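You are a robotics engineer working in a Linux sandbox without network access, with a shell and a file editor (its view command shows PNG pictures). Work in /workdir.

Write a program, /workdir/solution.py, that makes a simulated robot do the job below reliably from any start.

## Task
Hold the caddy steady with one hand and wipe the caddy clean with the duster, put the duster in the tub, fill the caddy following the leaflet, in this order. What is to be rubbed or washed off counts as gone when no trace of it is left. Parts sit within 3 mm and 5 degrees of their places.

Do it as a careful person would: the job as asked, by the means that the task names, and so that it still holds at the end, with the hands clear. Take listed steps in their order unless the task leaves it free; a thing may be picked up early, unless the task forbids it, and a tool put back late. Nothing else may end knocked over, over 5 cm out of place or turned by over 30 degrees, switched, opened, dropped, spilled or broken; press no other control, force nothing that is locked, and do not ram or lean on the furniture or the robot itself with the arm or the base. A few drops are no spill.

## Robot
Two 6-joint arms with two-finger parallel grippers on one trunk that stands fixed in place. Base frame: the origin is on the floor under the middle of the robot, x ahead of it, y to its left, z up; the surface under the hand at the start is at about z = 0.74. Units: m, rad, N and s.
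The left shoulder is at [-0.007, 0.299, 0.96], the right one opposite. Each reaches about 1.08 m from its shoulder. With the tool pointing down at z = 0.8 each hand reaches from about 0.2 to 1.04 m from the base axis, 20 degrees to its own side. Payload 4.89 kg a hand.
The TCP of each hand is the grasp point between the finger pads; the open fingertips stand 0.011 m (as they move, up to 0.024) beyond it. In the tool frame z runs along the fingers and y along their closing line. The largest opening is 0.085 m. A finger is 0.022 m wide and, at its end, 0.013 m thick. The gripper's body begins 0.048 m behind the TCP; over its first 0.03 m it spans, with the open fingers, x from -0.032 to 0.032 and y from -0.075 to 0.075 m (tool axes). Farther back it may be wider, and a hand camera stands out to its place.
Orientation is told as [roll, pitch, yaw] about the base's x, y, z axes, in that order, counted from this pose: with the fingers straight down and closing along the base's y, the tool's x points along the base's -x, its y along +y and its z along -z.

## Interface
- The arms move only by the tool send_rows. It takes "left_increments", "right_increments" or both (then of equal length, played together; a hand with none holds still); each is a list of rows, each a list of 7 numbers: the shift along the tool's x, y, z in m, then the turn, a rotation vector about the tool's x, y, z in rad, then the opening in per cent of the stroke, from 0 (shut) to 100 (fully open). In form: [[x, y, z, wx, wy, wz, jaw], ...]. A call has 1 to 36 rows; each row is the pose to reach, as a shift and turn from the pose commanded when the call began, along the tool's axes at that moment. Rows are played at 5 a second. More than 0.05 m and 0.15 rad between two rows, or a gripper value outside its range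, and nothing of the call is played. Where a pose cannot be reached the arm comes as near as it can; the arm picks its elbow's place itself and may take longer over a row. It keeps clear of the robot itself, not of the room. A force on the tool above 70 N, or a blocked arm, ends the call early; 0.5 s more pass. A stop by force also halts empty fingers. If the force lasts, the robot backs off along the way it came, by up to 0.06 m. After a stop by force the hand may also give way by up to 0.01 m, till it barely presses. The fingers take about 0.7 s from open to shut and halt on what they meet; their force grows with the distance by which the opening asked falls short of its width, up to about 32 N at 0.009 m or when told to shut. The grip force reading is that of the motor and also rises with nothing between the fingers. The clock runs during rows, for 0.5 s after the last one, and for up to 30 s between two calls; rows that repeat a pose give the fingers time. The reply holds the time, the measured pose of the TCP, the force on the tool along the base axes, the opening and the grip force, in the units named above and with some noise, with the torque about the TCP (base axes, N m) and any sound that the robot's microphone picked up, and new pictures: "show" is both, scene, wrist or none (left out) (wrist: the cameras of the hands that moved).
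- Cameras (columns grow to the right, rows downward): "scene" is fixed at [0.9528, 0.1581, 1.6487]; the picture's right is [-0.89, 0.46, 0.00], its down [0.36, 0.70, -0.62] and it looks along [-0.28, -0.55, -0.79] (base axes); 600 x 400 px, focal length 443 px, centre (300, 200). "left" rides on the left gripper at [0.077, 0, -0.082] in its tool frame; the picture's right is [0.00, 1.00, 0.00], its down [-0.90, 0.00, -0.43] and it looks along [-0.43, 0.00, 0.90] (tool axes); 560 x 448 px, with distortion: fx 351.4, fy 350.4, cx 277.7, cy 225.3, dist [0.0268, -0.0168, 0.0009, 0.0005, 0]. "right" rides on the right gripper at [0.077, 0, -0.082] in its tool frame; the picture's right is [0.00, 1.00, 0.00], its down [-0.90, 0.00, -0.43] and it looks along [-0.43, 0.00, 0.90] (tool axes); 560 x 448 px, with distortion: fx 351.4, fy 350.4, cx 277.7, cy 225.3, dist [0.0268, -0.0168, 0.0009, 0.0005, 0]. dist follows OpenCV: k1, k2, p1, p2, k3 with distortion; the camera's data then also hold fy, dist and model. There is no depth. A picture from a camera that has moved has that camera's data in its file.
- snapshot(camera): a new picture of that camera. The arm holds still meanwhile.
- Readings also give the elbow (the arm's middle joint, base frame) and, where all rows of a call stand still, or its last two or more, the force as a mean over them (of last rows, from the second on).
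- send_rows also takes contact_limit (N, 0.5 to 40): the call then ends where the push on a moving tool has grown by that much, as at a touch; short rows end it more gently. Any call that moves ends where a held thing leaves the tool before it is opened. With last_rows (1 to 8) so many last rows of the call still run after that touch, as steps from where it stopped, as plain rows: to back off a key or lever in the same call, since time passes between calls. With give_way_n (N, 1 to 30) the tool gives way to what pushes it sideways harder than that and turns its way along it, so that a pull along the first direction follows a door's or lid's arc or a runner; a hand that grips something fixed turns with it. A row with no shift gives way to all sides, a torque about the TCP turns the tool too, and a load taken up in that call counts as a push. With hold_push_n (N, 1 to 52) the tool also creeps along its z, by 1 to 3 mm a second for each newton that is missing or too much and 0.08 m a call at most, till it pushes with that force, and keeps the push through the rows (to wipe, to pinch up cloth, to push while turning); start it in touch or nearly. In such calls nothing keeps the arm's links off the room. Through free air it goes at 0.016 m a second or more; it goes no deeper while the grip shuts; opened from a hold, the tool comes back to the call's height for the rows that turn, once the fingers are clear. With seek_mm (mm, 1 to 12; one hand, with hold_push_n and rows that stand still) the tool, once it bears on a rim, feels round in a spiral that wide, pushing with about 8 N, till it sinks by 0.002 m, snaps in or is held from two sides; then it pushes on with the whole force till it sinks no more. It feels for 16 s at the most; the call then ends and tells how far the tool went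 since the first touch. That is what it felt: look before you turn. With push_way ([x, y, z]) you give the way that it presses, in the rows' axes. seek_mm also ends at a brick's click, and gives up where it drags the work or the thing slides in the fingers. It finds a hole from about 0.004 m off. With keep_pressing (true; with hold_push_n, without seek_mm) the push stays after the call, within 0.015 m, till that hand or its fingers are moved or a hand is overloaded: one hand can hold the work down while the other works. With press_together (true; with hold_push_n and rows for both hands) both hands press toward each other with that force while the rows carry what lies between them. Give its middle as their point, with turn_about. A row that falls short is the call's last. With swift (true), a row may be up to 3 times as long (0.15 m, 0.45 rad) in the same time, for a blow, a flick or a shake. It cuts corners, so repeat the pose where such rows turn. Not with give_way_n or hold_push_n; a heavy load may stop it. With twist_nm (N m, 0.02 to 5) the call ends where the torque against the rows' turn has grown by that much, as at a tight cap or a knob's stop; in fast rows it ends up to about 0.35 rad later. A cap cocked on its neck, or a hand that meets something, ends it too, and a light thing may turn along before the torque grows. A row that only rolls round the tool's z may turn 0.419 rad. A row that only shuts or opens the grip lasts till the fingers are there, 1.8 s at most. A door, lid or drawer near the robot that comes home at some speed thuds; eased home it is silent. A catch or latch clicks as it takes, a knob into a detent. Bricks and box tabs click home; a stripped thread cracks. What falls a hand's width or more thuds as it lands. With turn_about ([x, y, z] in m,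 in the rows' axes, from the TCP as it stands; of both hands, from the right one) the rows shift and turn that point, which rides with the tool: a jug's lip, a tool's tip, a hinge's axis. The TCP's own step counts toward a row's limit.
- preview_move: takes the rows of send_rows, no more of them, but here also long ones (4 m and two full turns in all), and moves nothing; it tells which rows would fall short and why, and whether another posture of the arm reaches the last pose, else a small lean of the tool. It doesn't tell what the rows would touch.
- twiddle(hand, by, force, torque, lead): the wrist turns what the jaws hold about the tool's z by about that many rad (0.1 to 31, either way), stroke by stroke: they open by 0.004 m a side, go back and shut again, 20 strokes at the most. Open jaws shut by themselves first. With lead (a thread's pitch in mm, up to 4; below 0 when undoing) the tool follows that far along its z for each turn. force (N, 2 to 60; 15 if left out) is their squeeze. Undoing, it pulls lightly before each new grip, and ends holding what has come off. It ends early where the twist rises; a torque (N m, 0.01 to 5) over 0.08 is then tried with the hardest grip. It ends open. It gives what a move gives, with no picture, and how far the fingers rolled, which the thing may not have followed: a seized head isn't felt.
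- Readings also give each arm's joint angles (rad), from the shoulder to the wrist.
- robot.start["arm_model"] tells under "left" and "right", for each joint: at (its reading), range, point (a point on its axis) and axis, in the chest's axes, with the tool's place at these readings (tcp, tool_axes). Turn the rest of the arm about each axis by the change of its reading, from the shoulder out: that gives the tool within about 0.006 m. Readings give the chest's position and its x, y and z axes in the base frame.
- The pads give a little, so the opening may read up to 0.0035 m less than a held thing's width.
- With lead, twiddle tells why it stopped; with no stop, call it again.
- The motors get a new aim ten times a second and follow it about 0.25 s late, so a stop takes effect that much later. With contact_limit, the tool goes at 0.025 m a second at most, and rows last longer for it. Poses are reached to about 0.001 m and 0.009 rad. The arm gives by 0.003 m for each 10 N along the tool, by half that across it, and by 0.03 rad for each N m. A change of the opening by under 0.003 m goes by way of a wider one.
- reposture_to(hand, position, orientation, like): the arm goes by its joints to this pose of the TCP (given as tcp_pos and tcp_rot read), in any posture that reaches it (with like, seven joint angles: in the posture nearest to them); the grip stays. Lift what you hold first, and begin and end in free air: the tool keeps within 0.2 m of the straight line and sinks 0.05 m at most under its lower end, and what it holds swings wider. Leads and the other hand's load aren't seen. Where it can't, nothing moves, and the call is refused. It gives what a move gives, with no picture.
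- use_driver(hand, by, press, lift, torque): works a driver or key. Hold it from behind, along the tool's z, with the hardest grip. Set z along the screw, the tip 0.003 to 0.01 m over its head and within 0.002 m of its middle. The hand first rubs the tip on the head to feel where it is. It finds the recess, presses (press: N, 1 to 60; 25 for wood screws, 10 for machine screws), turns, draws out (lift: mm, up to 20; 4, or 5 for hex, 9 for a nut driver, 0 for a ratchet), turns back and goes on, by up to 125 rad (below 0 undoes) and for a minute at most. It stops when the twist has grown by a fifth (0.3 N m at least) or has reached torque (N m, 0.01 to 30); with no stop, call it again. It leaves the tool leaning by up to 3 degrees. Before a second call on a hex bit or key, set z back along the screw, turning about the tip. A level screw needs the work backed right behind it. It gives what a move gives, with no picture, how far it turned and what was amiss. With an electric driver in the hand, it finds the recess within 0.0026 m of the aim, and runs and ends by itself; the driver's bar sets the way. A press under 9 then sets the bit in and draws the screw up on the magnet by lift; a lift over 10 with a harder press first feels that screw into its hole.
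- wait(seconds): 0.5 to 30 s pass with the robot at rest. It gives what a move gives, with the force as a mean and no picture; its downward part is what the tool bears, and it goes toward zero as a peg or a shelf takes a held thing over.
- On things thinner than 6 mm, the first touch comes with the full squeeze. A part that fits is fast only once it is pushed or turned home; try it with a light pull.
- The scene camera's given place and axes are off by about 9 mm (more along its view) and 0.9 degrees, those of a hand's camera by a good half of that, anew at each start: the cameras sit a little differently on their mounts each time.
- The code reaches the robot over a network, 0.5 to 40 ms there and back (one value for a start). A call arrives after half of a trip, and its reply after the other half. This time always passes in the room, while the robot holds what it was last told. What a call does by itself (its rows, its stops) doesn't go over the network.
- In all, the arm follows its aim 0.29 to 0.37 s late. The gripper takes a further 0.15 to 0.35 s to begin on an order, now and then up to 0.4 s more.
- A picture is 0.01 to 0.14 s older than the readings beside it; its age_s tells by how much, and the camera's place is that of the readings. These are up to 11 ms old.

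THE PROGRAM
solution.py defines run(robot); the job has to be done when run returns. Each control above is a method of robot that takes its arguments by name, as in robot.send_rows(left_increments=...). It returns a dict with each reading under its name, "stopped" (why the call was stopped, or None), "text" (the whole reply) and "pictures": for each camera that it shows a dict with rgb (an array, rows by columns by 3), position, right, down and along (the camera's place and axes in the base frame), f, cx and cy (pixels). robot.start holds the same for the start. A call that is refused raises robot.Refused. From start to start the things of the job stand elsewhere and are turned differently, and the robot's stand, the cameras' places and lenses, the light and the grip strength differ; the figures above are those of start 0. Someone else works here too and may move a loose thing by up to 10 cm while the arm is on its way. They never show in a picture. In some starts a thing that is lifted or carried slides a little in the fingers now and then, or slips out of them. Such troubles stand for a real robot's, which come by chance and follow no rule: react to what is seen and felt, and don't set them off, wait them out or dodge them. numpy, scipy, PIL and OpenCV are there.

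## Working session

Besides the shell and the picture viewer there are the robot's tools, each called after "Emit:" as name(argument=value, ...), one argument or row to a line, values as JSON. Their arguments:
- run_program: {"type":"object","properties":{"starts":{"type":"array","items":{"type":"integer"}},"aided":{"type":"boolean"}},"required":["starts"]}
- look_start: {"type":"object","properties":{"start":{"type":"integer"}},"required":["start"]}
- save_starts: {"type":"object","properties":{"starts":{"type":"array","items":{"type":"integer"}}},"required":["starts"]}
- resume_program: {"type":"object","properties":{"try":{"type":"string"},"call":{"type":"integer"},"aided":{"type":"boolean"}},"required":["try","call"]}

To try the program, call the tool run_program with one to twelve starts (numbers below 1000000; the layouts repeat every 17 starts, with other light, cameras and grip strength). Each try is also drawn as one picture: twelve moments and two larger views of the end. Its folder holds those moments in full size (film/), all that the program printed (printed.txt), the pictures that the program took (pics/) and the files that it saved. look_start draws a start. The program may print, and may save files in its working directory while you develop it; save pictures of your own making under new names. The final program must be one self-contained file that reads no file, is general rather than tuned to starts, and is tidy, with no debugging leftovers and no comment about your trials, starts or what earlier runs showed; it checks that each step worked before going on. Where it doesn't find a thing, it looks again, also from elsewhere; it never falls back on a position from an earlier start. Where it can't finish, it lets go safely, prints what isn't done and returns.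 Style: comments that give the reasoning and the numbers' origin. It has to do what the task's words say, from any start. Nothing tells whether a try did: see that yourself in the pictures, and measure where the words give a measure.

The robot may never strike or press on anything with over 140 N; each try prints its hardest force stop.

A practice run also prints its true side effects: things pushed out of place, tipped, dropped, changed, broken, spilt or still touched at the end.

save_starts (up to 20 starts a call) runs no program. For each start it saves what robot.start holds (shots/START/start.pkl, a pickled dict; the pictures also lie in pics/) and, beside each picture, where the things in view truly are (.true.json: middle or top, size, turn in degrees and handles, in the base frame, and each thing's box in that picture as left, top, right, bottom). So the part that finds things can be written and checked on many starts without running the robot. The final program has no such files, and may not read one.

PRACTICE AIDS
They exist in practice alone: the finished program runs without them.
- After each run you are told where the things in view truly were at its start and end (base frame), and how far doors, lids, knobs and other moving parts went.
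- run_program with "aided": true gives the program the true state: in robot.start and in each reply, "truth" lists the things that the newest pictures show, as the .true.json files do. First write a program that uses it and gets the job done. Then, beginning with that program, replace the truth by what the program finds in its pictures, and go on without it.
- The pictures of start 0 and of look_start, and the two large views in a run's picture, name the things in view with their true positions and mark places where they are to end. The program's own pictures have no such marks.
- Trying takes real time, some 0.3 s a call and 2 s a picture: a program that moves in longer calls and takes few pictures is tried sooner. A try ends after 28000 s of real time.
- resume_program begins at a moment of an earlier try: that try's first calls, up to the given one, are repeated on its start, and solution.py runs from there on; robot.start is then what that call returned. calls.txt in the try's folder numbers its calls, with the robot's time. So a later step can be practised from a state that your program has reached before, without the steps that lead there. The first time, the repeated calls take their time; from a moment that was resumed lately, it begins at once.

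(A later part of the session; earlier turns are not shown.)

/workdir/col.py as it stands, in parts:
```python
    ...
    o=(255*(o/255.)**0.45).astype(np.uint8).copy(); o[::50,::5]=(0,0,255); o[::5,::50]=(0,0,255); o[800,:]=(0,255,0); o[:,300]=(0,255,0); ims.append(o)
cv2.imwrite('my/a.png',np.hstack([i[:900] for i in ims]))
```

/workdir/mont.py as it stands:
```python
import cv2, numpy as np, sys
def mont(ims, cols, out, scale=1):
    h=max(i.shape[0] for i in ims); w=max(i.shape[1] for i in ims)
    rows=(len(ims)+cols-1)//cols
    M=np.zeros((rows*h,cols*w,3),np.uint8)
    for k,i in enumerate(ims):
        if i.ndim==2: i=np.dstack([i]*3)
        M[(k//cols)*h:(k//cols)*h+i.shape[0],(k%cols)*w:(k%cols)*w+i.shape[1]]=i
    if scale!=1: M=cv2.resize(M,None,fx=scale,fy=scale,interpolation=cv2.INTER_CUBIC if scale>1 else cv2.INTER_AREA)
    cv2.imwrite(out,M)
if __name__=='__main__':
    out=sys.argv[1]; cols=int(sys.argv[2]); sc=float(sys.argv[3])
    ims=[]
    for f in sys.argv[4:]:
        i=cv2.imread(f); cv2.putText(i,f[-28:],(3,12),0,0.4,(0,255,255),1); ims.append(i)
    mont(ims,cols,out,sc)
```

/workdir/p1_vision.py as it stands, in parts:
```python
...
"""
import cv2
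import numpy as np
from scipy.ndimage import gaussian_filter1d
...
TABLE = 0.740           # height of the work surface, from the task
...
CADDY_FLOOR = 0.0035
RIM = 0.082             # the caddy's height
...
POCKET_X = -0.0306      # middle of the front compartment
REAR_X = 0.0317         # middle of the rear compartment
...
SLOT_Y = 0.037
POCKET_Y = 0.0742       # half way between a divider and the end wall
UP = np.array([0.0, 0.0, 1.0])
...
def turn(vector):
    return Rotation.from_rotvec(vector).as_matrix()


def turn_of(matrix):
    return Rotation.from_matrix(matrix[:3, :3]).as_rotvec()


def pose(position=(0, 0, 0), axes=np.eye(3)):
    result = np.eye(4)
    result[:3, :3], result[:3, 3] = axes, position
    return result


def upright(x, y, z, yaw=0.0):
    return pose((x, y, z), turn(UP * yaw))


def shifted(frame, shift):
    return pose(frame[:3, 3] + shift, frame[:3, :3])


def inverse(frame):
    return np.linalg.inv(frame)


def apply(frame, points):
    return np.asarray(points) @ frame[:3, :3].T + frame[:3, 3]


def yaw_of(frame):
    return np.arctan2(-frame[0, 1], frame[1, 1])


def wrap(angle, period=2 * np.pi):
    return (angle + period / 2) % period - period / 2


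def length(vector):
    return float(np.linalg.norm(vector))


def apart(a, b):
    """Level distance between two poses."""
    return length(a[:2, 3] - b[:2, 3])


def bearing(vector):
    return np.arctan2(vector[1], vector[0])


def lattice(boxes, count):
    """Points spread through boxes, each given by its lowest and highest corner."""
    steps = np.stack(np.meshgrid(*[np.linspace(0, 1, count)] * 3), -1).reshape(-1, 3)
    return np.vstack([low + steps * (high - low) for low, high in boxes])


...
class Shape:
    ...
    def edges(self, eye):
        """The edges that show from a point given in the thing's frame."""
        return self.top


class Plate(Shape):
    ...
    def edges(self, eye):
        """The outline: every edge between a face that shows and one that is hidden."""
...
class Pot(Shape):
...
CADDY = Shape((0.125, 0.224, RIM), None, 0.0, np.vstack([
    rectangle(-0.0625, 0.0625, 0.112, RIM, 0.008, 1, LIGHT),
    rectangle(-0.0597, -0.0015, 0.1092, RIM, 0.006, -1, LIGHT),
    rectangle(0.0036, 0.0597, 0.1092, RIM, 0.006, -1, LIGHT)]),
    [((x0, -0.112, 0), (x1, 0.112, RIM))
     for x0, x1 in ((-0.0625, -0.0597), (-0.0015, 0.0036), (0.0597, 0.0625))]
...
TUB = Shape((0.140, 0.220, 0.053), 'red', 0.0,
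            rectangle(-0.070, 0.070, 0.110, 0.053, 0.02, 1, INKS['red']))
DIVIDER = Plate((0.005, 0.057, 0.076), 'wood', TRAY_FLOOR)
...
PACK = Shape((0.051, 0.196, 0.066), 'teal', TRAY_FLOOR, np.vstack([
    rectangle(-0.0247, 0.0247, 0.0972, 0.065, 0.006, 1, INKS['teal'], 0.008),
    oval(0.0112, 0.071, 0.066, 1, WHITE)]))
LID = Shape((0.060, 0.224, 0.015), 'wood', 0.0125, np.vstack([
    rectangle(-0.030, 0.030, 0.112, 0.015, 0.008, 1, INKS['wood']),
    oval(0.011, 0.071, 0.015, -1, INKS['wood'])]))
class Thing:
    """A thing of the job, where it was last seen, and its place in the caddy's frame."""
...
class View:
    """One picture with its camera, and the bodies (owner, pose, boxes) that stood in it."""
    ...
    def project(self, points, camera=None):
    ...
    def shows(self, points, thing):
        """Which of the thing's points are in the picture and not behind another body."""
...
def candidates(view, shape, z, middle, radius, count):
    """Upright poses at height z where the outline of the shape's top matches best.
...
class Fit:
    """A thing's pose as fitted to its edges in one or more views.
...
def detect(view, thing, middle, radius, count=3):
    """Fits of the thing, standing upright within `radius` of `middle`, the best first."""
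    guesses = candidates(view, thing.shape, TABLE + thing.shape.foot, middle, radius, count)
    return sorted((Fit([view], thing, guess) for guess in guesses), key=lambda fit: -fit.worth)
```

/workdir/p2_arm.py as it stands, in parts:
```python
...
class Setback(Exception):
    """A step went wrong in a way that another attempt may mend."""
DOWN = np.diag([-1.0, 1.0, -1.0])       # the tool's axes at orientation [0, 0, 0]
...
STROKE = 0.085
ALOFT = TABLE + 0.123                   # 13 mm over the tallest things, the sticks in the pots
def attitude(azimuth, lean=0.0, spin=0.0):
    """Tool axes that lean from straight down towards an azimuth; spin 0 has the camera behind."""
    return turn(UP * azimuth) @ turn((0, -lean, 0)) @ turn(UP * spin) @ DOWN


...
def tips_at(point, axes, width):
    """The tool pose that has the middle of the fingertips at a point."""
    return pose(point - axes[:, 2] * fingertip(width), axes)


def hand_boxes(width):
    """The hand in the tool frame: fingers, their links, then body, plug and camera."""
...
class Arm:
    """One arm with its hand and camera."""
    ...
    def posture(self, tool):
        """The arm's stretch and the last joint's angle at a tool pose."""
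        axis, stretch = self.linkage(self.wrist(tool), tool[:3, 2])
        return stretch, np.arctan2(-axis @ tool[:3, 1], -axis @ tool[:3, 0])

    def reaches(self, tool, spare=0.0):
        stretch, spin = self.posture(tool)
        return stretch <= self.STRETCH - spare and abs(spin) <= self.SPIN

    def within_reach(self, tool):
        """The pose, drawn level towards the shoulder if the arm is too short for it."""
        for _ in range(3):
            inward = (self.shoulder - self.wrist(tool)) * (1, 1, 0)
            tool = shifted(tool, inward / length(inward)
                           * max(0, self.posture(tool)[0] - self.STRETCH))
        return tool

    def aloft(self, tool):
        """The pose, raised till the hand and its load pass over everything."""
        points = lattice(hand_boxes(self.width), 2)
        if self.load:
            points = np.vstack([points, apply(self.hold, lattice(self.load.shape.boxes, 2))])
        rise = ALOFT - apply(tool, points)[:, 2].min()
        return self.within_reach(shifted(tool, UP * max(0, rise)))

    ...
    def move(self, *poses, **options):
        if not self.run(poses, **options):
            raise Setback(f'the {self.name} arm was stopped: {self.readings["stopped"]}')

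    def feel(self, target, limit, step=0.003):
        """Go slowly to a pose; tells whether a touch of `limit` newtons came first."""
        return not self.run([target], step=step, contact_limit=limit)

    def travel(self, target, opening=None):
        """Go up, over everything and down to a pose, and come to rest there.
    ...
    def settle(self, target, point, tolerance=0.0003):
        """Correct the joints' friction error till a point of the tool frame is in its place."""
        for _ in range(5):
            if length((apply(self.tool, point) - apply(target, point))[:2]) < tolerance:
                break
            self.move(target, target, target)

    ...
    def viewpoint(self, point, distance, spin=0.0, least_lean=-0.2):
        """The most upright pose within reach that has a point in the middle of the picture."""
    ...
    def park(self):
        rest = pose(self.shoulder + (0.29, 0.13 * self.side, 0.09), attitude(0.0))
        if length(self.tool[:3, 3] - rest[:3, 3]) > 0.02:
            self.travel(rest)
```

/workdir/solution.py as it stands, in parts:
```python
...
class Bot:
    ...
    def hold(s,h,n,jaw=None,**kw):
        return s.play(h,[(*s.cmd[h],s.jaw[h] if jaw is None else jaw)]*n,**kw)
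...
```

```bash
cd /workdir && cat > p3_job.py <<'E'


# ------------------------------------------------------------------- the job

SURE = 0.7      # a fit's worth from which a close view counts as showing the thing
MOVED = 0.14    # a thing may be moved by 10 cm, and a first sighting be 4 cm off


class Part(Thing):
    """A thing that goes into the caddy, gripped across `axis` and `depth` below its top."""

    def __init__(self, name, shape, x, y, z=CADDY_FLOOR, yaw=0.0, axis=1, depth=0.016):
        super().__init__(name, shape, upright(x, y, z, yaw))
        self.axis, self.depth, self.width = axis, depth, shape.size[axis]


class Room:
    """What is known of the things, and the ways to look for them."""

    def __init__(self, robot):
        self.robot, self.readings = robot, dict(robot.start)
        self.arms = [Arm(robot, name, self.readings) for name in ('left', 'right')]
        self.caddy, self.tub = Thing('caddy', CADDY), Thing('tub', TUB)
        # A divider is gripped by its edges: the arms are too short to come from its side.
        self.dividers = [Part('divider', DIVIDER, POCKET_X, y, yaw=np.pi / 2)
                         for y in (-SLOT_Y, SLOT_Y)]
        self.pack = Part('tissue pack', PACK, REAR_X, 0, axis=0)
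        # The lid's plug is 6 mm deep; the fingers stay on the 9 mm plate over it.
        self.lid = Part('lid', LID, REAR_X, 0, RIM - 0.006, axis=0, depth=0.0075)
        self.pots = [Part(colour + ' pot', Pot(colour), POCKET_X, y, depth=0.015)
                     for colour, y in (('purple', -POCKET_Y), ('orange', 0), ('green', POCKET_Y))]
        self.parts = [*self.dividers, self.pack, self.lid, *self.pots]
        self.things = [self.caddy, self.tub, *self.parts[::-1]]

    def nearest(self, point):
        return min(self.arms, key=lambda arm: length(point - arm.shoulder))

    def use(self, arm):
        """Clear the way for an arm."""
        for other in self.arms:
            if other is not arm and not other.load:
                other.park()
        return arm

    def bodies(self):
        held = {arm.load: arm.tool @ arm.hold for arm in self.arms if arm.load}
        return [(thing, held.get(thing, thing.pose), thing.shape.boxes)
                for thing in self.things if thing.pose is not None]

    def view(self, arm=None):
        """A new picture from an arm's camera, or else from the scene camera."""
        name = arm.name if arm else 'scene'
        self.readings.update(self.robot.snapshot(camera=name))
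        hands = [(None, each.tool, hand_boxes(each.width)[:6 if each is arm else None])
                 for each in self.arms]
        return View(self.readings['pictures'][name], arm.mount if arm else np.eye(4),
                    self.bodies() + hands)

    def note(self, thing, frame):
        """Record a thing's pose; what is in the caddy moves with it."""
        if thing is self.caddy:
            for part in self.parts:
                if part.inside:
                    part.pose = frame @ inverse(thing.pose) @ part.pose
        thing.pose = frame

    def sightings(self, view, thing, middle, radius, least):
        """Fits of a thing in a view, without those that are the other divider."""
        twins = [other.pose for other in self.things
                 if other is not thing and other.shape is thing.shape and other.pose is not None]
        return [fit for fit in detect(view, thing, middle, radius, 3 + len(twins))
                if fit.worth >= least and all(apart(fit.pose, twin) > 0.03 for twin in twins)]

    def recognise(self, view, thing, middle=None):
        """Update a standing thing from a close view; tells whether the view shows it."""
        def measure(guess):
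            # The height is left open for parts, which may stand on a tray or on the table.
            rise = 0.003 if thing in self.parts else 0
            return Fit([view], thing, guess, (0.01, 0.01, rise, 0, 0, 0.1), reach=10)

        fit = measure(thing.pose) if thing.pose is not None else None
        if not fit or fit.worth < SURE:
            middle, radius = (thing.pose[:3, 3], MOVED) if middle is None else (middle, 0.28)
            fits = [measure(fit.pose) for fit in self.sightings(view, thing, middle, radius, 0.4)]
            fit = max(fits, key=lambda fit: fit.worth, default=None)
        if fit and fit.worth >= SURE:
            self.note(thing, fit.pose)
            return True
        return False

    def look(self, arm, point, distance=0.27, spin=0.0):
        self.use(arm).travel(arm.viewpoint(point, distance, spin),
                             opening=None if arm.load else STROKE)
        return self.view(arm)

    def overviews(self, near):
        """Ever wider views, each with the middle and radius of the region to search."""
        if near is not None:
            for spin in (0.0, 1.2, -1.2):
                yield self.look(self.nearest(near), near, 0.40, spin), near, 0.28
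        for arm in self.arms:
            if not arm.load:
                arm.park()
        yield self.view(), np.array([0.7, 0.0, TABLE]), 0.8
        for arm in self.arms:
            for azimuth in (-0.6, 0.0, 0.6):
                point = arm.shoulder * (1, 1, 0) + turn(UP * azimuth) @ (0.75, 0, TABLE)
                yield self.look(arm, point, 0.50), point, 0.45

    def confirm(self, thing, guess):
        """Look from close by where a thing is thought to be, and follow it if it lies aside."""
        before = thing.pose
        self.note(thing, guess)
        for _ in range(3):
            guess, top = thing.pose, apply(thing.pose, UP * thing.shape.height)
            if not self.recognise(self.look(self.nearest(top), top), thing):
                break
            if apart(thing.pose, guess) < 0.04:
                return True
        self.note(thing, before)
        return False

    def locate(self, thing, near=None):
        """Measure a standing thing, looking for it as widely as it takes."""
        if thing.pose is not None:
            if self.confirm(thing, thing.pose):
                return
            near = thing.pose[:3, 3]
        for view, middle, radius in self.overviews(near):
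            for fit in self.sightings(view, thing, middle, radius, 0.3)[:2]:
                if self.confirm(thing, fit.pose):
                    return
        raise Setback(f'the {thing.name} was not found')

    def calibrate(self, arm):
        """Fit the camera's mount, and the caddy with it, to views from four sides."""
        if arm.calibrated:
            return
        views, seeds = [], []
        for spin, lean in ((0.0, 0.25), (1.5, -0.1), (-1.5, -0.1), (0.0, -0.35)):
            top = apply(self.caddy.pose, UP * RIM)
            self.use(arm).travel(arm.viewpoint(top, 0.22, spin, lean), opening=STROKE)
            view = self.view(arm)
            # The mount may be 7 mm off, so each view first gets a pose of its own.
            fits = [Fit([view], self.caddy, fit.pose, (0.01, 0.01, 0.005, 0.01, 0.01, 0.05))
                    for fit in detect(view, self.caddy, top, MOVED, 2)]
            fit = max(fits, key=lambda fit: fit.worth, default=None)
            if fit and fit.worth >= 0.5:
                views.append(view)
                seeds.append(fit.pose)
        fit = len(views) >= 3 and Fit(views, self.caddy, self.caddy.pose, reach=4, seeds=seeds,
                                      mount_slack=(0.005,) * 3 + (0.01,) * 3)
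        if not fit or fit.supports.min() < 0.5:
            self.locate(self.caddy)
            raise Setback(f'the {arm.name} camera could not be calibrated')
        arm.mount, arm.calibrated = arm.mount @ fit.mount, True
        self.note(self.caddy, fit.pose)

    def survey(self):
        """Sight the large things with the scene camera, then measure them all from close by."""
        view = self.view()
        for thing in (self.caddy, self.tub, self.pack, self.lid, *self.pots):
            for fit in self.sightings(view, thing, (0.7, 0.0), 0.8, 0.3)[:1]:
                thing.pose = fit.pose
        self.locate(self.caddy)
        for arm in self.arms:
            if arm.reaches(arm.viewpoint(apply(self.caddy.pose, UP * RIM), 0.22)):
                pass
        self.calibrate(self.nearest(self.caddy.pose[:3, 3]))

    def survey_parts(self):
        for part in (self.pack, *self.pots):
            if part.pose is None:
                self.locate(part, None if part is self.pack else self.pack.pose[:3, 3])
        middle = np.median([apply(pot.pose, UP * 0.07) for pot in self.pots], axis=0)
        arm = self.nearest(middle)
        self.calibrate(arm)
        view = self.look(arm, middle, 0.28)
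        for part in self.parts[::-1]:
            if not self.recognise(view, part, middle) and part not in (self.pack, self.lid):
                self.locate(part, middle)

    def clearance(self, tool, width, but):
        """The least distance from the hand at a pose to the table and the other things."""
        points = apply(tool, lattice(hand_boxes(width), 4))
        gaps = [points[:, 2].min() - TABLE]
        for thing, frame, boxes in self.bodies():
            if thing is not but:
                local = apply(inverse(frame), points)[:, None]
                outside = np.maximum(np.maximum(boxes[:, 0] - local, local - boxes[:, 1]), 0)
                gaps.append(np.linalg.norm(outside, axis=2).min())
        return min(gaps)


class Filling:
    """Takes the parts and puts them into the caddy."""
    SPARE = 0.014   # the fingers come down this much wider than the part

    def __init__(self, room):
        self.room, self.caddy = room, room.caddy
        self.tray_yaw = yaw_of(room.dividers[0].pose)

    def plan(self, part):
        """The arm, the tool's pose in the part's frame, and which way round the part goes in.

        The hand leans about the fingers' closing line, as little as the arm's reach allows.
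        """
        options = []
        for arm, yaw, flip, spin, lean in product(
                self.room.arms, np.radians(range(-90, 90, 30) if part.shape.is_round else [0]),
                (0, np.pi), (0, np.pi), np.radians(range(-45, 46, 5))):
            grip = tips_at(UP * (part.shape.height - part.depth),
                           attitude((1 - part.axis) * np.pi / 2, lean, spin), part.width)
            start = part.pose @ upright(0, 0, 0, yaw) @ grip
            end = shifted(self.caddy.pose @ part.goal @ upright(0, 0, 0, flip) @ grip,
                          UP * (RIM + 0.01 - part.goal[2, 3]))
            if not (arm.reaches(shifted(start, UP * 0.02), 0.001) and arm.reaches(end, 0.001)):
                continue
            # On its way up the part may be drawn in by 2 cm without meeting its neighbours.
            lifted = shifted(start, UP * (ALOFT - part.pose[2, 3]))
            if apart(arm.within_reach(lifted), lifted) < 0.02:
                spins = arm.posture(start)[1], arm.posture(end)[1]
                turned = length(turn_of(inverse(start) @ end)) > 2.2 or yaw != 0
                cost = abs(lean) + 0.05 * (abs(spins[1] - spins[0]) + abs(spins[0])) + 0.5 * turned
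                options.append((cost, arm, yaw, grip, flip))
        for least in (0.005, 0.001):
            for _, arm, yaw, grip, flip in sorted(options, key=lambda option: option[0]):
                start = part.pose @ upright(0, 0, 0, yaw) @ grip
                if all(self.room.clearance(start @ pose((0, 0, -back)), part.width + self.SPARE,
                                           part) >= least for back in (0, 0.02, 0.04)):
                    return arm, upright(0, 0, 0, yaw) @ grip, upright(0, 0, 0, flip - yaw)
        raise Setback(f'no hand can take the {part.name} where it stands')

    def take(self, part):
        """Grip a part and lift it; returns the arm and the part's goal in the caddy's frame."""
        room = self.room
        if part.shape.is_round:
            part.pose = upright(*part.pose[:3, 3], self.tray_yaw)
        arm, grip, flip = self.plan(part)
        room.calibrate(arm)
        planned = part.pose
        room.use(arm).travel(planned @ grip @ pose((0, 0, -0.055)), part.width + self.SPARE)
        if not room.recognise(room.view(arm), part) or apart(part.pose, planned) > 0.015:
            raise Setback(f'the {part.name} is not where it was')
        tool = part.pose @ grip
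        arm.move(tool @ pose((0, 0, -0.035)))
        if arm.feel(tool, 5, 0.004):
            arm.move(tool @ pose((0, 0, -0.055)))
            raise Setback(f'the hand met something on its way to the {part.name}')
        arm.settle(tool, UP * 0.02, 0.0006)
        arm.grip(0)
        # The pads give by up to 3.5 mm.
        if not -0.005 < arm.width - part.width < 0.002:
            arm.grip(part.width + self.SPARE)
            raise Setback(f'the fingers missed the {part.name}')
        # The fingers have centred the part between them.
        arm.load, arm.hold = part, inverse(arm.tool) @ part.pose
        arm.hold[:3, 3] += (inverse(grip) - arm.hold)[1, 3] * np.eye(3)[1]
        arm.move(shifted(arm.tool, UP * 0.02), step=0.007)
        return arm, part.goal @ flip

    def sight(self, arm):
        """Measure the part in the hand and the caddy under it, in one picture."""
        part, view = arm.load, self.room.view(arm)
        # Between the pads the part can slide and swing, but hardly turn any other way.
        fit = Fit([view], part, arm.tool @ arm.hold, (0.005, 0.001, 0.005, 0.005, 0.08, 0.02),
                  arm.tool @ pose(UP * 0.012), reach=16)
        if fit.support >= SURE:
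            arm.hold = inverse(arm.tool) @ fit.pose
        view.bodies = self.room.bodies() + view.bodies[-2:]
        if not self.room.recognise(view, self.caddy):
            raise Setback('the caddy is not where it was')

    def insert(self, arm, goal):
        part = arm.load
        entry = RIM - goal[2, 3]    # at this height its underside is level with the rim

        def tool(height, offset=(0, 0)):
            return self.caddy.pose @ shifted(goal, (*offset, height)) @ inverse(arm.hold)

        def height():
            return (inverse(self.caddy.pose) @ arm.tool @ arm.hold)[2, 3] - goal[2, 3]

        arm.travel(arm.aloft(tool(entry)))
        self.sight(arm)
        arm.move(arm.aloft(tool(entry)))
        if arm.feel(tool(entry + 0.012), 4, 0.005):
            raise Setback(f'the {part.name} met something over the caddy')
        arm.move(*[tool(entry + 0.010)] * 3)
        self.sight(arm)
        # The fingers are outside the walls, so they must stay over the rim.
        tips = apply(tool(0), lattice(hand_boxes(arm.width)[:2], 2))[:, 2].min()
        lowest = max(0.0, TABLE + RIM + 0.001 - tips)
        first = max(entry - 0.009, lowest)
        # A divider has 0.75 mm of play to either side; if it lands on the rim, try beside it.
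        for offset in 0.001 * np.array([(0, 0), (0.9, 0), (-0.9, 0), (0, 1), (0, -1), (1.8, 0), (-1.8, 0)]):
            above = tool(entry + 0.003, offset)
            arm.move(above, above, step=0.005)
            arm.settle(above, arm.hold[:3, 3])
            arm.feel(tool(first, offset), 3, 0.002)
            if height() < max(entry - 0.005, first + 0.001):
                break
        else:
            raise Setback(f'the {part.name} does not go in')
        if first > lowest:
            arm.feel(tool(lowest, offset), 8, 0.004)
            arm.settle(tool(height(), offset), arm.hold[:3, 3], 0.0005)
        arm.load, part.inside, part.pose = None, True, self.caddy.pose @ goal
        arm.grip(part.width + 0.007)
        arm.move(shifted(arm.tool, UP * 0.03), step=0.01)

    def misplacement(self, part):
        """How far a part in the caddy is from its place: a shift in the caddy's frame, a turn."""
        top = apply(part.pose, UP * part.shape.height)
        arm = self.room.nearest(top)
        view = self.room.look(arm, top, 0.2)
        self.room.recognise(view, self.caddy)
        fit = Fit([view], part, part.pose, (0.004, 0.004, 0.003, 0.01, 0.01, 0.03), reach=10)
        found = inverse(self.caddy.pose) @ fit.pose
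        print('   check', part.name, (1000 * (found[:3, 3] - part.goal[:3, 3])).round(1),
              np.degrees(turn_of(inverse(part.goal) @ found)).round(1), round(fit.support, 2), round(fit.share, 2))

    def fill(self, part):
        for _ in range(3):
            try:
                self.insert(*self.take(part))
                self.misplacement(part)
                return
            except Setback as setback:
                print('setback:', setback)
                if any(arm.load for arm in self.room.arms):
                    raise
                self.room.locate(part)


def run(robot):
    room = Room(robot)
    room.survey()
    room.survey_parts()
    filling = Filling(room)
    room.dividers[0].pose, room.dividers[1].pose = sorted((d.pose for d in room.dividers), key=lambda p: p[1, 3])
    for part in room.parts:
        filling.fill(part)
    for arm in room.arms:
        arm.park()
E
python3 - <<'E'
s=open('/workdir/p1_vision.py').read()
s=s.replace('import cv2\n','from itertools import product\n\nimport cv2\n',1)
s=s.replace('''    guesses = candidates(view, thing.shape, TABLE + thing.shape.foot, middle, radius, count)
    return sorted((Fit([view], thing, guess) for guess in guesses), key=lambda fit: -fit.worth)
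''','''    fits = []
    for guess in candidates(view, thing.shape, TABLE + thing.shape.foot, middle, radius, count):
        # An outline is the same both ways round: the thing's front faces the robot, as it did.
        facing = bearing(guess[:3, 3]) if thing.pose is None else yaw_of(thing.pose)
        yaw = facing if thing.shape.is_round else facing + wrap(yaw_of(guess) - facing, np.pi)
        fits.append(Fit([view], thing, upright(*guess[:3, 3], yaw)))
    return sorted(fits, key=lambda fit: -fit.worth)
''')
open('/workdir/p1_vision.py','w').write(s)
E
cat > dev.py <<'E'


# ---- development wrapper (not in the final program)
import time, pickle, traceback, sys
_T0 = time.time(); _N = [0]; _ROOM = []; _LOG = []
def _p(*a):
    t = _ROOM[0].readings['t'] if _ROOM else 0
    print(f'[{t:6.1f} {time.time()-_T0:4.0f}s c{_C[0]}]', *a, flush=True)
_C = [0]
def _fmt(P):
    r = np.degrees(Rotation.from_matrix(P[:3, :3]).as_euler('xyz'))
    return '(%.1f %.1f %.1f | %.1f %.1f %.1f)' % (*(1000 * P[:3, 3]), *r)
_ri = Room.__init__
def _init(self, robot):
    _ri(self, robot); _ROOM[:] = [self]
Room.__init__ = _init
_vi = View.__init__
def _vinit(self, picture, mount=np.eye(4), bodies=()):
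    _vi(self, picture, mount, bodies); _N[0] += 1; self.n = _N[0]
    _LOG.append(dict(n=self.n, pic={**picture, 'rgb': cv2.imencode('.png', np.asarray(picture['rgb']))[1]}, mount=mount,
                     bodies=[(o.name if o else None, f, b) for o, f, b in bodies], fits=[],
                     read={k: v for k, v in _ROOM[0].readings.items() if k not in ('pictures', 'arm_model', 'text')}))
    self.log = _LOG[-1]
View.__init__ = _vinit
_fi = Fit.__init__
def _finit(self, views, thing, guess, slack=Fit.STANDING, *a, **k):
    _fi(self, views, thing, guess, slack, *a, **k)
    who = sys._getframe(1).f_code.co_name
    views[-1].log['fits'].append((thing.name, who, guess, self.pose, self.worth))
    if who != 'detect':
        _p(f'  fit v{views[-1].n} {who} {thing.name}', _fmt(self.pose), 'd', _fmt(inverse(guess) @ self.pose),
           'sup %.2f sh %.2f col %.2f w %.2f sp %.2f' % (self.support, self.share, self.colour, self.worth, 1000 * self.spread),
           *([_fmt(self.mount), self.supports.round(2)] if len(views) > 1 else []))
Fit.__init__ = _finit
class _Robot:
    def __init__(self, robot): self._r = robot; self.start = robot.start; self.Refused = robot.Refused
    def __getattr__(self, name):
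        f = getattr(self._r, name)
        def call(**k):
            r = f(**k); _C[0] += 1
            odd = {a: b for a, b in r.items() if a not in self.start and 'mean' not in a and a != 'truth'}
            if r.get('stopped') or odd: _p('  reply', name, r.get('stopped'), odd)
            return r
        return call
def _trace(cls, name, after=None):
    f = getattr(cls, name)
    def g(self, *a, **k):
        if not after: _p(name, *[getattr(x, 'name', '') for x in a])
        r = f(self, *a, **k)
        if after: after(self, r, *a, **k)
        return r
    setattr(cls, name, g)
for _c, _ns in ((Room, 'locate calibrate confirm survey survey_parts'), (Filling, 'take insert')):
    for _n in _ns.split():
        if hasattr(_c, _n): _trace(_c, _n)
_trace(Filling, 'plan', lambda s, r, part: _p('  plan', r[0].name, 'grip', _fmt(r[1] @ pose(axes=DOWN)), 'flip', _fmt(r[2])))
def _err(arm, target, point): return (1000 * (apply(arm.tool, point) - apply(target, point))).round(1)
_mv = Arm.move
def _settle(self, target, point, tolerance=0.0003, _f=Arm.settle):
    errs = [_err(self, target, point)]
    def mv(*a, **k):
        _mv(self, *a, **k); errs.append(_err(self, target, point))
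    self.move = mv
    try: _f(self, target, point, tolerance)
    finally: del self.move
    _p('  settle', *errs)
Arm.settle = _settle
_trace(Arm, 'feel', lambda s, r, target, *a, **k: _p('  feel', r, 'err', _err(s, target, s.hold[:3, 3] if s.load else np.zeros(3)), 'F', s.readings[s.name + '_wrist_force']))
_trace(Arm, 'grip', lambda s, r, o: _p('  grip', o, s.width, s.readings[s.name + '_gripper_force']))
_run = run
def run(robot):
    try: _run(_Robot(robot))
    except Exception: traceback.print_exc(file=sys.stdout)
    _p('end')
    pickle.dump(_LOG, open('log.pkl', 'wb'))
E
cat > build.sh <<'E'
#!/bin/sh
# build.sh [extra files]: the program, with development wrappers appended
cd /workdir && cat p1_vision.py p2_arm.py p3_job.py "$@" > solution.py && python3 -m py_compile solution.py
E
chmod +x build.sh; ./build.sh dev.py && echo ok
```

```text
ok
```

Emit:
run_program(
  starts=[4],
)

```text
start 4: the program ran to its end; ended at 193 s after 60 calls; force stops 0; side effects: none; picture: runs/007_start4/film.png
truly, at the start (base frame, m): caddy middle [0.758, 0.244, 0.781], turned -84.0 degrees; duster middle [0.724, 0.524, 0.747]; duster tub top [0.959, 0.438, 0.744], turned -90.0 degrees; pocket divider middle [0.953, 0.008, 0.783], turned -90.0 degrees; pocket divider middle [0.953, -0.078, 0.783], turned -90.0 degrees; tissue pack middle [0.777, -0.035, 0.778], turned -90.0 degrees; slotted lid middle [0.686, -0.035, 0.76], turned -90.0 degrees; sugar pot middle [0.877, -0.123, 0.797], turned -90.0 degrees; stirrer pot middle [0.877, 0.053, 0.797], turned -90.0 degrees; toothpick pot middle [0.877, -0.035, 0.797], turned -90.0 degrees
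truly, at the end (base frame, m): caddy middle [0.758, 0.244, 0.781], turned -84.0 degrees; duster middle [0.724, 0.524, 0.747]; duster tub top [0.959, 0.438, 0.744], turned -90.0 degrees; pocket divider middle [0.953, 0.008, 0.783], turned -90.0 degrees; pocket divider middle [0.953, -0.078, 0.783], turned -90.0 degrees; tissue pack middle [0.777, -0.035, 0.778], turned -90.0 degrees; slotted lid middle [0.686, -0.035, 0.76], turned -90.0 degrees; sugar pot middle [0.877, -0.123, 0.797], turned -90.0 degrees; stirrer pot middle [0.877, 0.053, 0.797], turned -90.0 degrees; toothpick pot middle [0.877, -0.035, 0.797], turned -90.0 degrees; tissue tray middle [0.73, -0.035, 0.746], turned -90.0 degrees; pot tray middle [0.905, -0.035, 0.75], turned -90.0 degrees; tub middle [0.959, 0.438, 0.767], turned -90.0 degrees; caddy leaflet middle [1.149, 0.306, 0.873], turned -92.0 degrees
 reply snapshot None {'taken': ''}
[ 172.2  209s c53]   fit v25 measure caddy (761.8 -149.6 740.0 | 0.0 0.0 90.8) d (-2.7 0.6 0.0 | 0.0 0.0 0.9) sup 0.12 sh 0.93 col 0.80 w 0.12 sp 0.23
[ 172.2  215s c54]   reply send_rows None {"right joints allow a turn about the tool's z of": [3.142, -2.793]}
[ 177.3  216s c55]   reply snapshot None {'taken': ''}
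[ 177.3  218s c55] confirm caddy 
[ 177.3  222s c56]   reply send_rows None {"right joints allow a turn about the tool's z of": [3.84, -2.094]}
[ 184.4  225s c57]   reply send_rows None {"left joints allow a turn about the tool's z of": [2.793, -3.142]}
[ 188.7  226s c58]   reply snapshot None {'taken': ''}
[ 188.7  227s c58]   fit v27 measure caddy (758.1 236.7 740.0 | 0.0 0.0 6.6) d (1.6 -0.4 0.0 | 0.0 0.0 0.0) sup 0.46 sh 1.00 col 0.99 w 0.46 sp 0.17
[ 188.7  229s c58]   fit v27 measure caddy (756.6 249.5 740.0 | 0.0 0.0 6.5) d (0.0 -0.0 0.0 | 0.0 0.0 0.0) sup 0.58 sh 1.00 col 1.00 w 0.58 sp 0.10
[ 188.7  229s c58]   fit v27 measure caddy (760.4 216.3 740.0 | 0.0 0.0 6.6) d (0.0 0.0 0.0 | 0.0 0.0 0.0) sup 0.46 sh 0.90 col 0.92 w 0.46 sp 0.19
[ 188.7  229s c58]   fit v27 measure caddy (763.1 193.1 740.0 | 0.0 0.0 6.6) d (-0.0 0.0 0.0 | 0.0 0.0 -0.0) sup 0.40 sh 0.87 col 0.92 w 0.40 sp 0.22
[ 188.7  229s c58] confirm caddy 
[ 188.7  232s c59]   reply send_rows None {"left joints allow a turn about the tool's z of": [2.793, -3.142]}
[ 193.3  233s c60]   reply snapshot None {'taken': ''}
[ 193.3  233s c60]   fit v28 measure caddy (766.8 168.1 740.0 | 0.0 0.0 6.8) d (2.4 -2.0 0.0 | 0.0 0.0 0.3) sup 0.33 sh 0.97 col 0.82 w 0.33 sp 0.24
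[ 193.3  236s c60]   fit v28 measure caddy (756.4 256.0 740.0 | 0.0 0.0 6.4) d (-0.0 0.0 0.0 | 0.0 0.0 -0.0) sup 0.62 sh 0.99 col 1.00 w 0.62 sp 0.08
[ 193.3  236s c60]   fit v28 measure caddy (759.0 233.1 740.0 | 0.0 0.0 6.5) d (-0.0 -0.2 0.0 | 0.0 0.0 -0.0) sup 0.47 sh 1.00 col 0.98 w 0.47 sp 0.20
Traceback (most recent call last):
  File "solution.py", line 1065, in run
    try: _run(_Robot(robot))
         ~~~~^^^^^^^^^^^^^^^
  File "solution.py", line 986, in run
    room.survey()
    ~~~~~~~~~~~^^
  File "solution.py", line 1042, in g
    r = f(self, *a, **k)
  File "solution.py", line 813, in survey
    self.locate(self.caddy)
    ~~~~~~~~~~~^^^^^^^^^^^^
  File "solution.py", line 1042, in g
    r = f(self, *a, **k)
  File "solution.py", line 781, in locate
    raise Setback(f'the {thing.name} was not found')
<run_path>.Setback: the caddy was not found
[ 193.3  236s c60] end
```

```bash
cd /workdir && python3 - <<'E'
s=open('dev.py').read()
s=s.replace("and 'mean' not in a and a != 'truth'","and 'mean' not in a and 'allow' not in a and a not in ('truth', 'taken')")
open('dev.py','w').write(s)
E
cat > lv.py <<'E'
"""lv.py RUN views [cols scale]: draw logged views with their fits"""
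import sys,pickle,glob
exec(open('p1_vision.py').read()+open('p2_arm.py').read())
from mont import mont
SH={'caddy':CADDY,'tub':TUB,'divider':DIVIDER,'tissue pack':PACK,'lid':LID,**{c+' pot':Pot(c) for c in('purple','orange','green')}}
TH={k:Thing(k,v) for k,v in SH.items()}
def load(run):
    return {e['n']:e for e in pickle.load(open(glob.glob(f'runs/{int(run):03d}_*')[0]+'/log.pkl','rb'))}
def mk(e):
    return View({**e['pic'],'rgb':cv2.imdecode(e['pic']['rgb'],1)},e['mount'],[(TH.get(o),f,b) for o,f,b in e['bodies']])
def draw(v,fits,up=1):
    im=np.clip(v.rgb*150/v.grey,0,255).astype(np.uint8)[:,:,::-1].copy()
    if up!=1: im=cv2.resize(im,None,fx=up,fy=up,interpolation=cv2.INTER_CUBIC)
    for name,P,col in fits:
        if name not in TH: continue
        ed=TH[name].shape.edges((inverse(P)@v.camera)[:3,3]); pts=apply(P,ed[:,:3]); ok=v.shows(pts,TH[name])
        for p,o in zip((v.project(pts)+0.5)*up-0.5,ok):
            cv2.circle(im,tuple(int(x) for x in (p*16).round()),16,col if o else (90,90,90),-1,cv2.LINE_AA,4)
    return im
if __name__=='__main__':
    L=load(sys.argv[1]); ims=[]
    cols=int(sys.argv[3]) if len(sys.argv)>3 else 3; sc=float(sys.argv[4]) if len(sys.argv)>4 else 1
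    for n in eval(sys.argv[2]):
        e=L[n]; best={}
        for name,who,g,P,w in e['fits']:
            k=(name,who=='detect',tuple((P[:2,3]/0.03).round()) if name=='divider' else 0)
            if w>=best.get(k,(0.2,))[0]: best[k]=(w,P)
        fits=[(k[0],P,(0,255,0) if w>=0.7 else (0,0,255)) for k,(w,P) in best.items() if not k[1] or (k[0],False,k[2]) not in best]
        im=draw(mk(e),fits if len(sys.argv)<6 else [],max(1,sc)); cv2.putText(im,str(n),(3,16),0,0.6,(0,255,255),2); ims.append(im)
    mont(ims,cols,'my/a.png',min(1,sc))
E
grep -v 'allow\|taken' runs/007_start4/printed.txt | head -30; python3 lv.py 7 '[1,2,3,27]' 2 1.4
```

```text
[   0.0    0s c0] survey
[   0.0   18s c1] locate caddy
[   0.0   18s c1] confirm caddy 
[  22.2   31s c4]   fit v2 measure caddy (739.2 267.2 740.0 | 0.0 0.0 6.4) d (0.3 0.0 0.0 | 0.0 0.0 -0.3) sup 0.16 sh 1.00 col 1.00 w 0.16 sp 0.23
[  22.2   34s c4]   fit v2 measure caddy (756.6 249.0 740.0 | 0.0 0.0 6.6) d (-0.0 -0.0 0.0 | 0.0 0.0 -0.0) sup 0.49 sh 0.90 col 1.00 w 0.49 sp 0.14
[  26.7   42s c6] confirm caddy 
[  33.1   47s c8]   fit v4 measure caddy (756.2 249.4 740.0 | 0.0 0.0 6.5) d (-0.9 -0.2 0.0 | 0.0 0.0 0.1) sup 0.58 sh 1.00 col 1.00 w 0.58 sp 0.10
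[  33.1   50s c8]   fit v4 measure caddy (756.2 249.4 740.0 | 0.0 0.0 6.5) d (-0.0 0.0 0.0 | 0.0 0.0 0.0) sup 0.58 sh 1.00 col 1.00 w 0.58 sp 0.10
[  33.1   50s c8]   fit v4 measure caddy (758.8 227.4 740.0 | 0.0 0.0 6.6) d (0.0 -0.0 0.0 | 0.0 0.0 0.0) sup 0.49 sh 0.91 col 0.99 w 0.49 sp 0.15
[  33.1   50s c8]   fit v4 measure caddy (762.3 197.4 740.0 | 0.0 0.0 6.7) d (0.0 1.7 0.0 | 0.0 0.0 0.1) sup 0.40 sh 0.86 col 0.92 w 0.40 sp 0.30
[  33.1   50s c8] confirm caddy 
[  37.8   54s c10]   fit v5 measure caddy (759.5 225.3 740.0 | 0.0 0.0 6.6) d (-0.3 0.3 0.0 | 0.0 0.0 0.0) sup 0.45 sh 1.00 col 0.94 w 0.45 sp 0.15
[  37.8   56s c10]   fit v5 measure caddy (756.7 250.0 740.0 | 0.0 0.0 6.6) d (0.0 -0.0 0.0 | 0.0 0.0 -0.0) sup 0.58 sh 1.00 col 1.00 w 0.58 sp 0.10
[  37.8   56s c10]   fit v5 measure caddy (759.5 225.3 740.0 | 0.0 0.0 6.6) d (0.0 -0.0 0.0 | 0.0 0.0 0.0) sup 0.44 sh 1.00 col 0.94 w 0.44 sp 0.15
[  37.8   56s c10]   fit v5 measure caddy (763.8 188.7 740.0 | 0.0 0.0 6.7) d (0.0 -0.7 0.0 | 0.0 0.0 -0.0) sup 0.39 sh 0.88 col 0.90 w 0.39 sp 0.27
[  44.5   66s c12] confirm caddy 
[  53.4   72s c14]   fit v7 measure caddy (756.6 249.3 740.0 | 0.0 0.0 6.5) d (6.4 5.1 0.0 | 0.0 0.0 0.2) sup 0.56 sh 1.00 col 1.00 w 0.56 sp 0.10
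[  53.4   75s c14]   fit v7 measure caddy (756.6 249.3 740.0 | 0.0 0.0 6.5) d (0.0 -0.0 0.0 | 0.0 0.0 0.0) sup 0.56 sh 1.00 col 1.00 w 0.56 sp 0.10
[  53.4   75s c14]   fit v7 measure caddy (759.2 226.1 740.0 | 0.0 0.0 6.6) d (0.0 0.3 0.0 | 0.0 0.0 -0.0) sup 0.49 sh 0.91 col 0.99 w 0.49 sp 0.14
[  53.4   75s c14] confirm caddy 
[  57.8   79s c16]   fit v8 measure caddy (761.3 210.5 740.0 | 0.0 0.0 6.7) d (6.6 1.4 0.0 | 0.0 0.0 -0.0) sup 0.39 sh 1.00 col 0.91 w 0.39 sp 0.20
[  57.8   81s c16]   fit v8 measure caddy (756.7 250.2 740.0 | 0.0 0.0 6.5) d (0.0 -0.0 0.0 | 0.0 0.0 0.0) sup 0.57 sh 1.00 col 1.00 w 0.57 sp 0.10
[  57.8   82s c16]   fit v8 measure caddy (758.9 231.1 740.0 | 0.0 0.0 6.6) d (-0.0 0.1 0.0 | 0.0 0.0 0.0) sup 0.43 sh 1.00 col 0.99 w 0.43 sp 0.17
[  64.3   91s c18] confirm caddy 
[  72.3   97s c20]   fit v10 measure caddy (756.3 249.6 740.0 | 0.0 0.0 6.5) d (-7.5 0.7 0.0 | 0.0 0.0 0.2) sup 0.56 sh 1.00 col 1.00 w 0.56 sp 0.10
[  72.3   99s c20]   fit v10 measure caddy (756.3 249.6 740.0 | 0.0 0.0 6.5) d (0.0 -0.0 0.0 | 0.0 0.0 -0.0) sup 0.56 sh 1.00 col 1.00 w 0.56 sp 0.10
[  72.3   99s c20]   fit v10 measure caddy (758.9 227.3 740.0 | 0.0 0.0 6.6) d (0.0 -0.1 0.0 | 0.0 0.0 0.0) sup 0.52 sh 0.92 col 0.99 w 0.52 sp 0.16
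[  72.3   99s c20] confirm caddy 
[  76.5  103s c22]   fit v11 measure caddy (759.1 226.7 740.0 | 0.0 0.0 6.7) d (-7.3 -2.6 0.0 | 0.0 0.0 0.4) sup 0.43 sh 1.00 col 0.94 w 0.43 sp 0.18
[  76.5  105s c22]   fit v11 measure caddy (756.4 250.1 740.0 | 0.0 0.0 6.6) d (-0.0 0.0 0.0 | 0.0 0.0 0.0) sup 0.57 sh 1.00 col 1.00 w 0.57 sp 0.10
```

View /workdir/my/a.png

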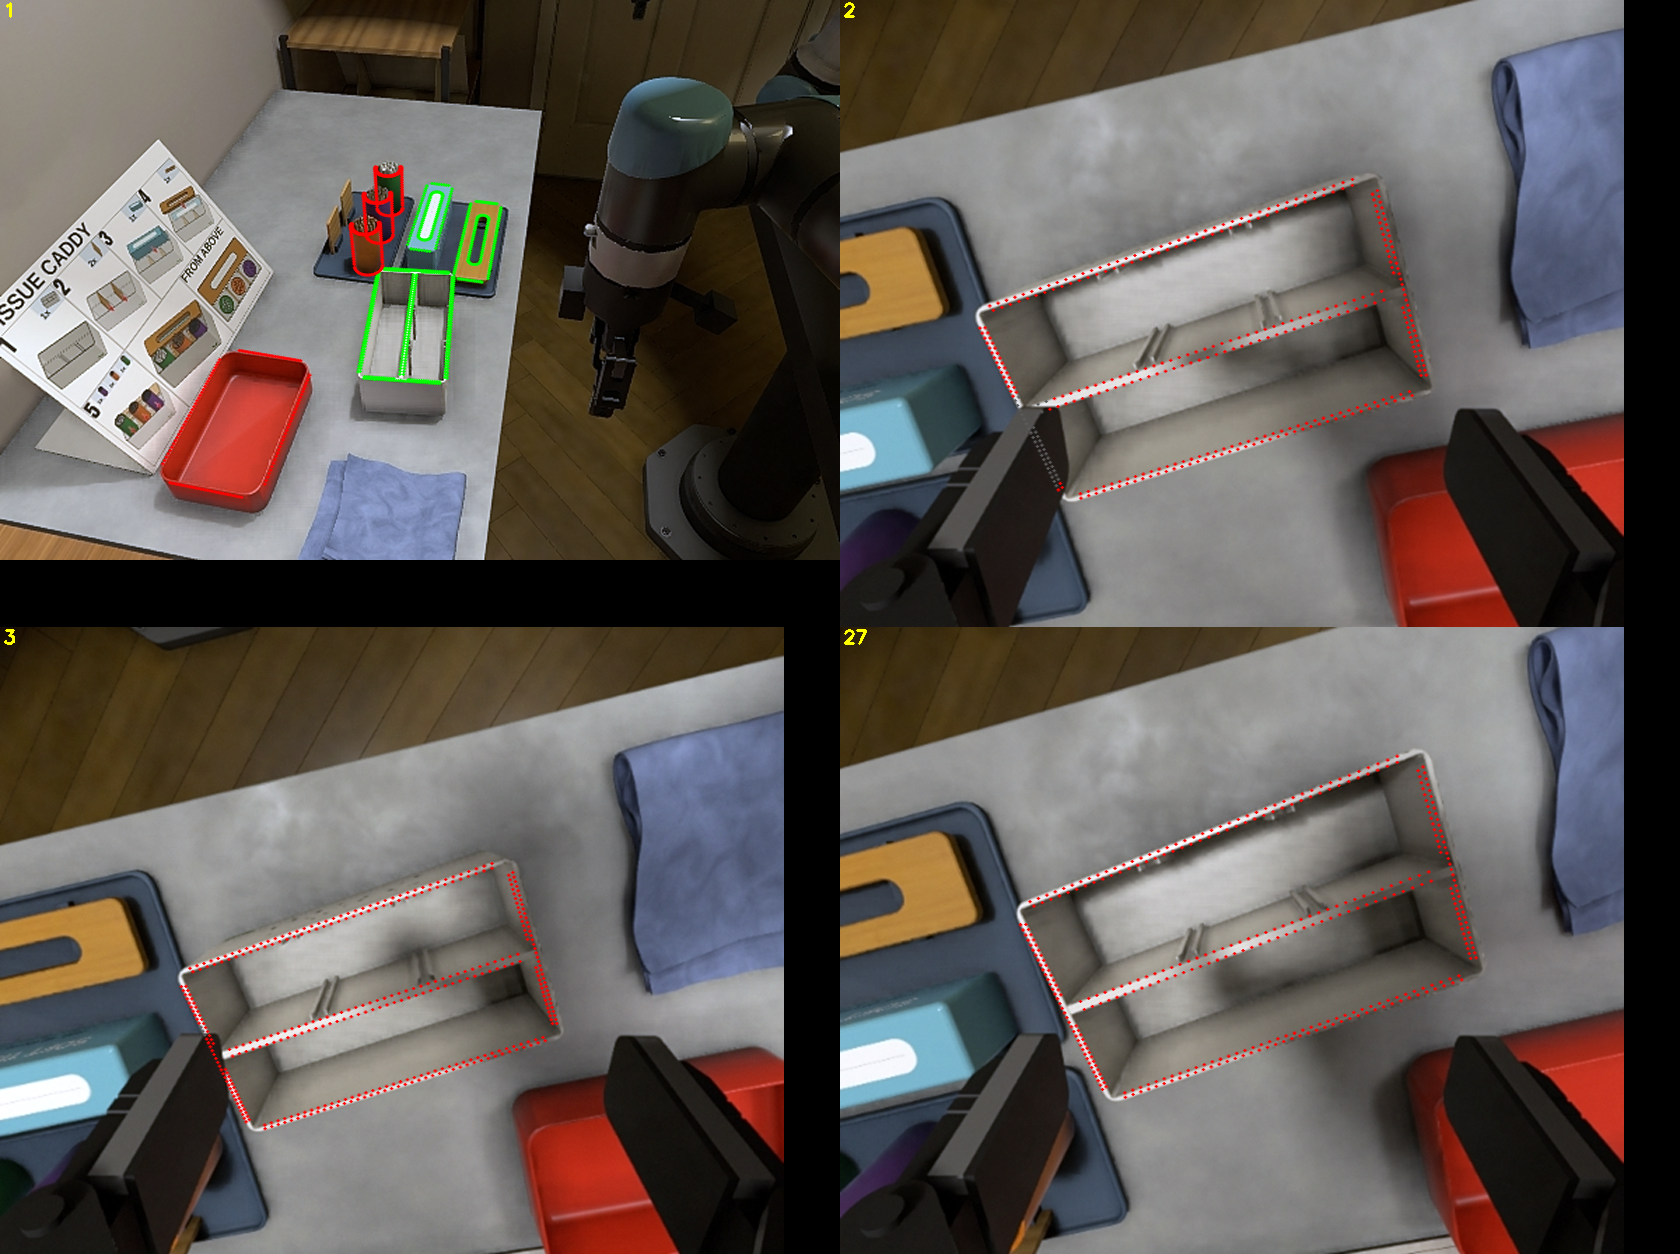

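```bash
cd /workdir && cat > t2.py <<'E'
from lv import *
import time,cProfile
L=load(7)
c=TH['caddy']
for n in (2,3,4,5,7,8,27):
    v=mk(L[n]); t=time.time()
    gs=candidates(v,CADDY,TABLE,np.array([0.75,0.25]),0.14,3); t1=time.time()
    out=[]
    for g in gs:
        g=upright(*g[:3,3],wrap(yaw_of(g),np.pi))
        f=Fit([v],c,g,(0.01,0.01,0.005,0.01,0.01,0.1),reach=10)
        out.append(f'{(f.pose[:3,3]*1000).round(1)} {f.support:.2f}')
    print(n,out,'%.2f %.2f'%(t1-t,time.time()-t1))
v=mk(L[1])
cProfile.run("detect(v,c,np.array([0.7,0]),0.8)",'/tmp/p')
import pstats; pstats.Stats('/tmp/p').sort_stats('tottime').print_stats(8)
E
python3 t2.py
```

```text
2 ['[754.6 251.6 745. ] 0.80', '[753.5 269.9 744.1] 0.57', '[757.6 229.1 744.3] 0.70'] 2.06 0.42
3 ['[755.2 252.1 744.8] 0.85', '[758.5 224.1 744.4] 0.68', '[754.3 271.4 743.5] 0.61'] 2.00 0.32
4 ['[755.  251.6 744.6] 0.83', '[758.1 229.1 743.6] 0.64', '[760.7 203.5 743.9] 0.61'] 1.87 0.34
5 ['[755.6 251.9 744.7] 0.81', '[762.4 190.5 744.3] 0.53', '[759.6 224.  743.3] 0.58'] 1.94 0.35
7 ['[755.1 251.5 744.8] 0.82', '[761.7 191.1 744.8] 0.59', '[759.4 216.6 744.2] 0.63'] 1.97 0.33
8 ['[755.7 252.1 745. ] 0.79', '[758.2 231.6 742.8] 0.55', '[762.2 189.9 744.7] 0.52'] 1.99 0.38
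27 ['[755.2 251.5 744.6] 0.81', '[759.8 215.8 743.8] 0.64', '[761.8 191.1 744.7] 0.58'] 1.99 0.35
Mon Dec 21 08:25:55 2026    /tmp/p

         27567 function calls in 4.542 seconds

   Ordered by: internal time
   List reduced from 168 to 8 due to restriction <8>

   ncalls  tottime  percall  cumtime  percall filename:lineno(function)
      132    3.871    0.029    3.871    0.029 {filter2D}
        1    0.163    0.163    4.295    4.295 <string>:308(candidates)
      521    0.137    0.000    0.137    0.000 {method 'reduce' of 'numpy.ufunc' objects}
      250    0.108    0.000    0.181    0.001 <string>:260(project)
      538    0.039    0.000    0.039    0.000 <string>:63(apply)
       15    0.027    0.002    0.108    0.007 <string>:351(find_edges)
       16    0.025    0.002    0.025    0.002 {remap}
```

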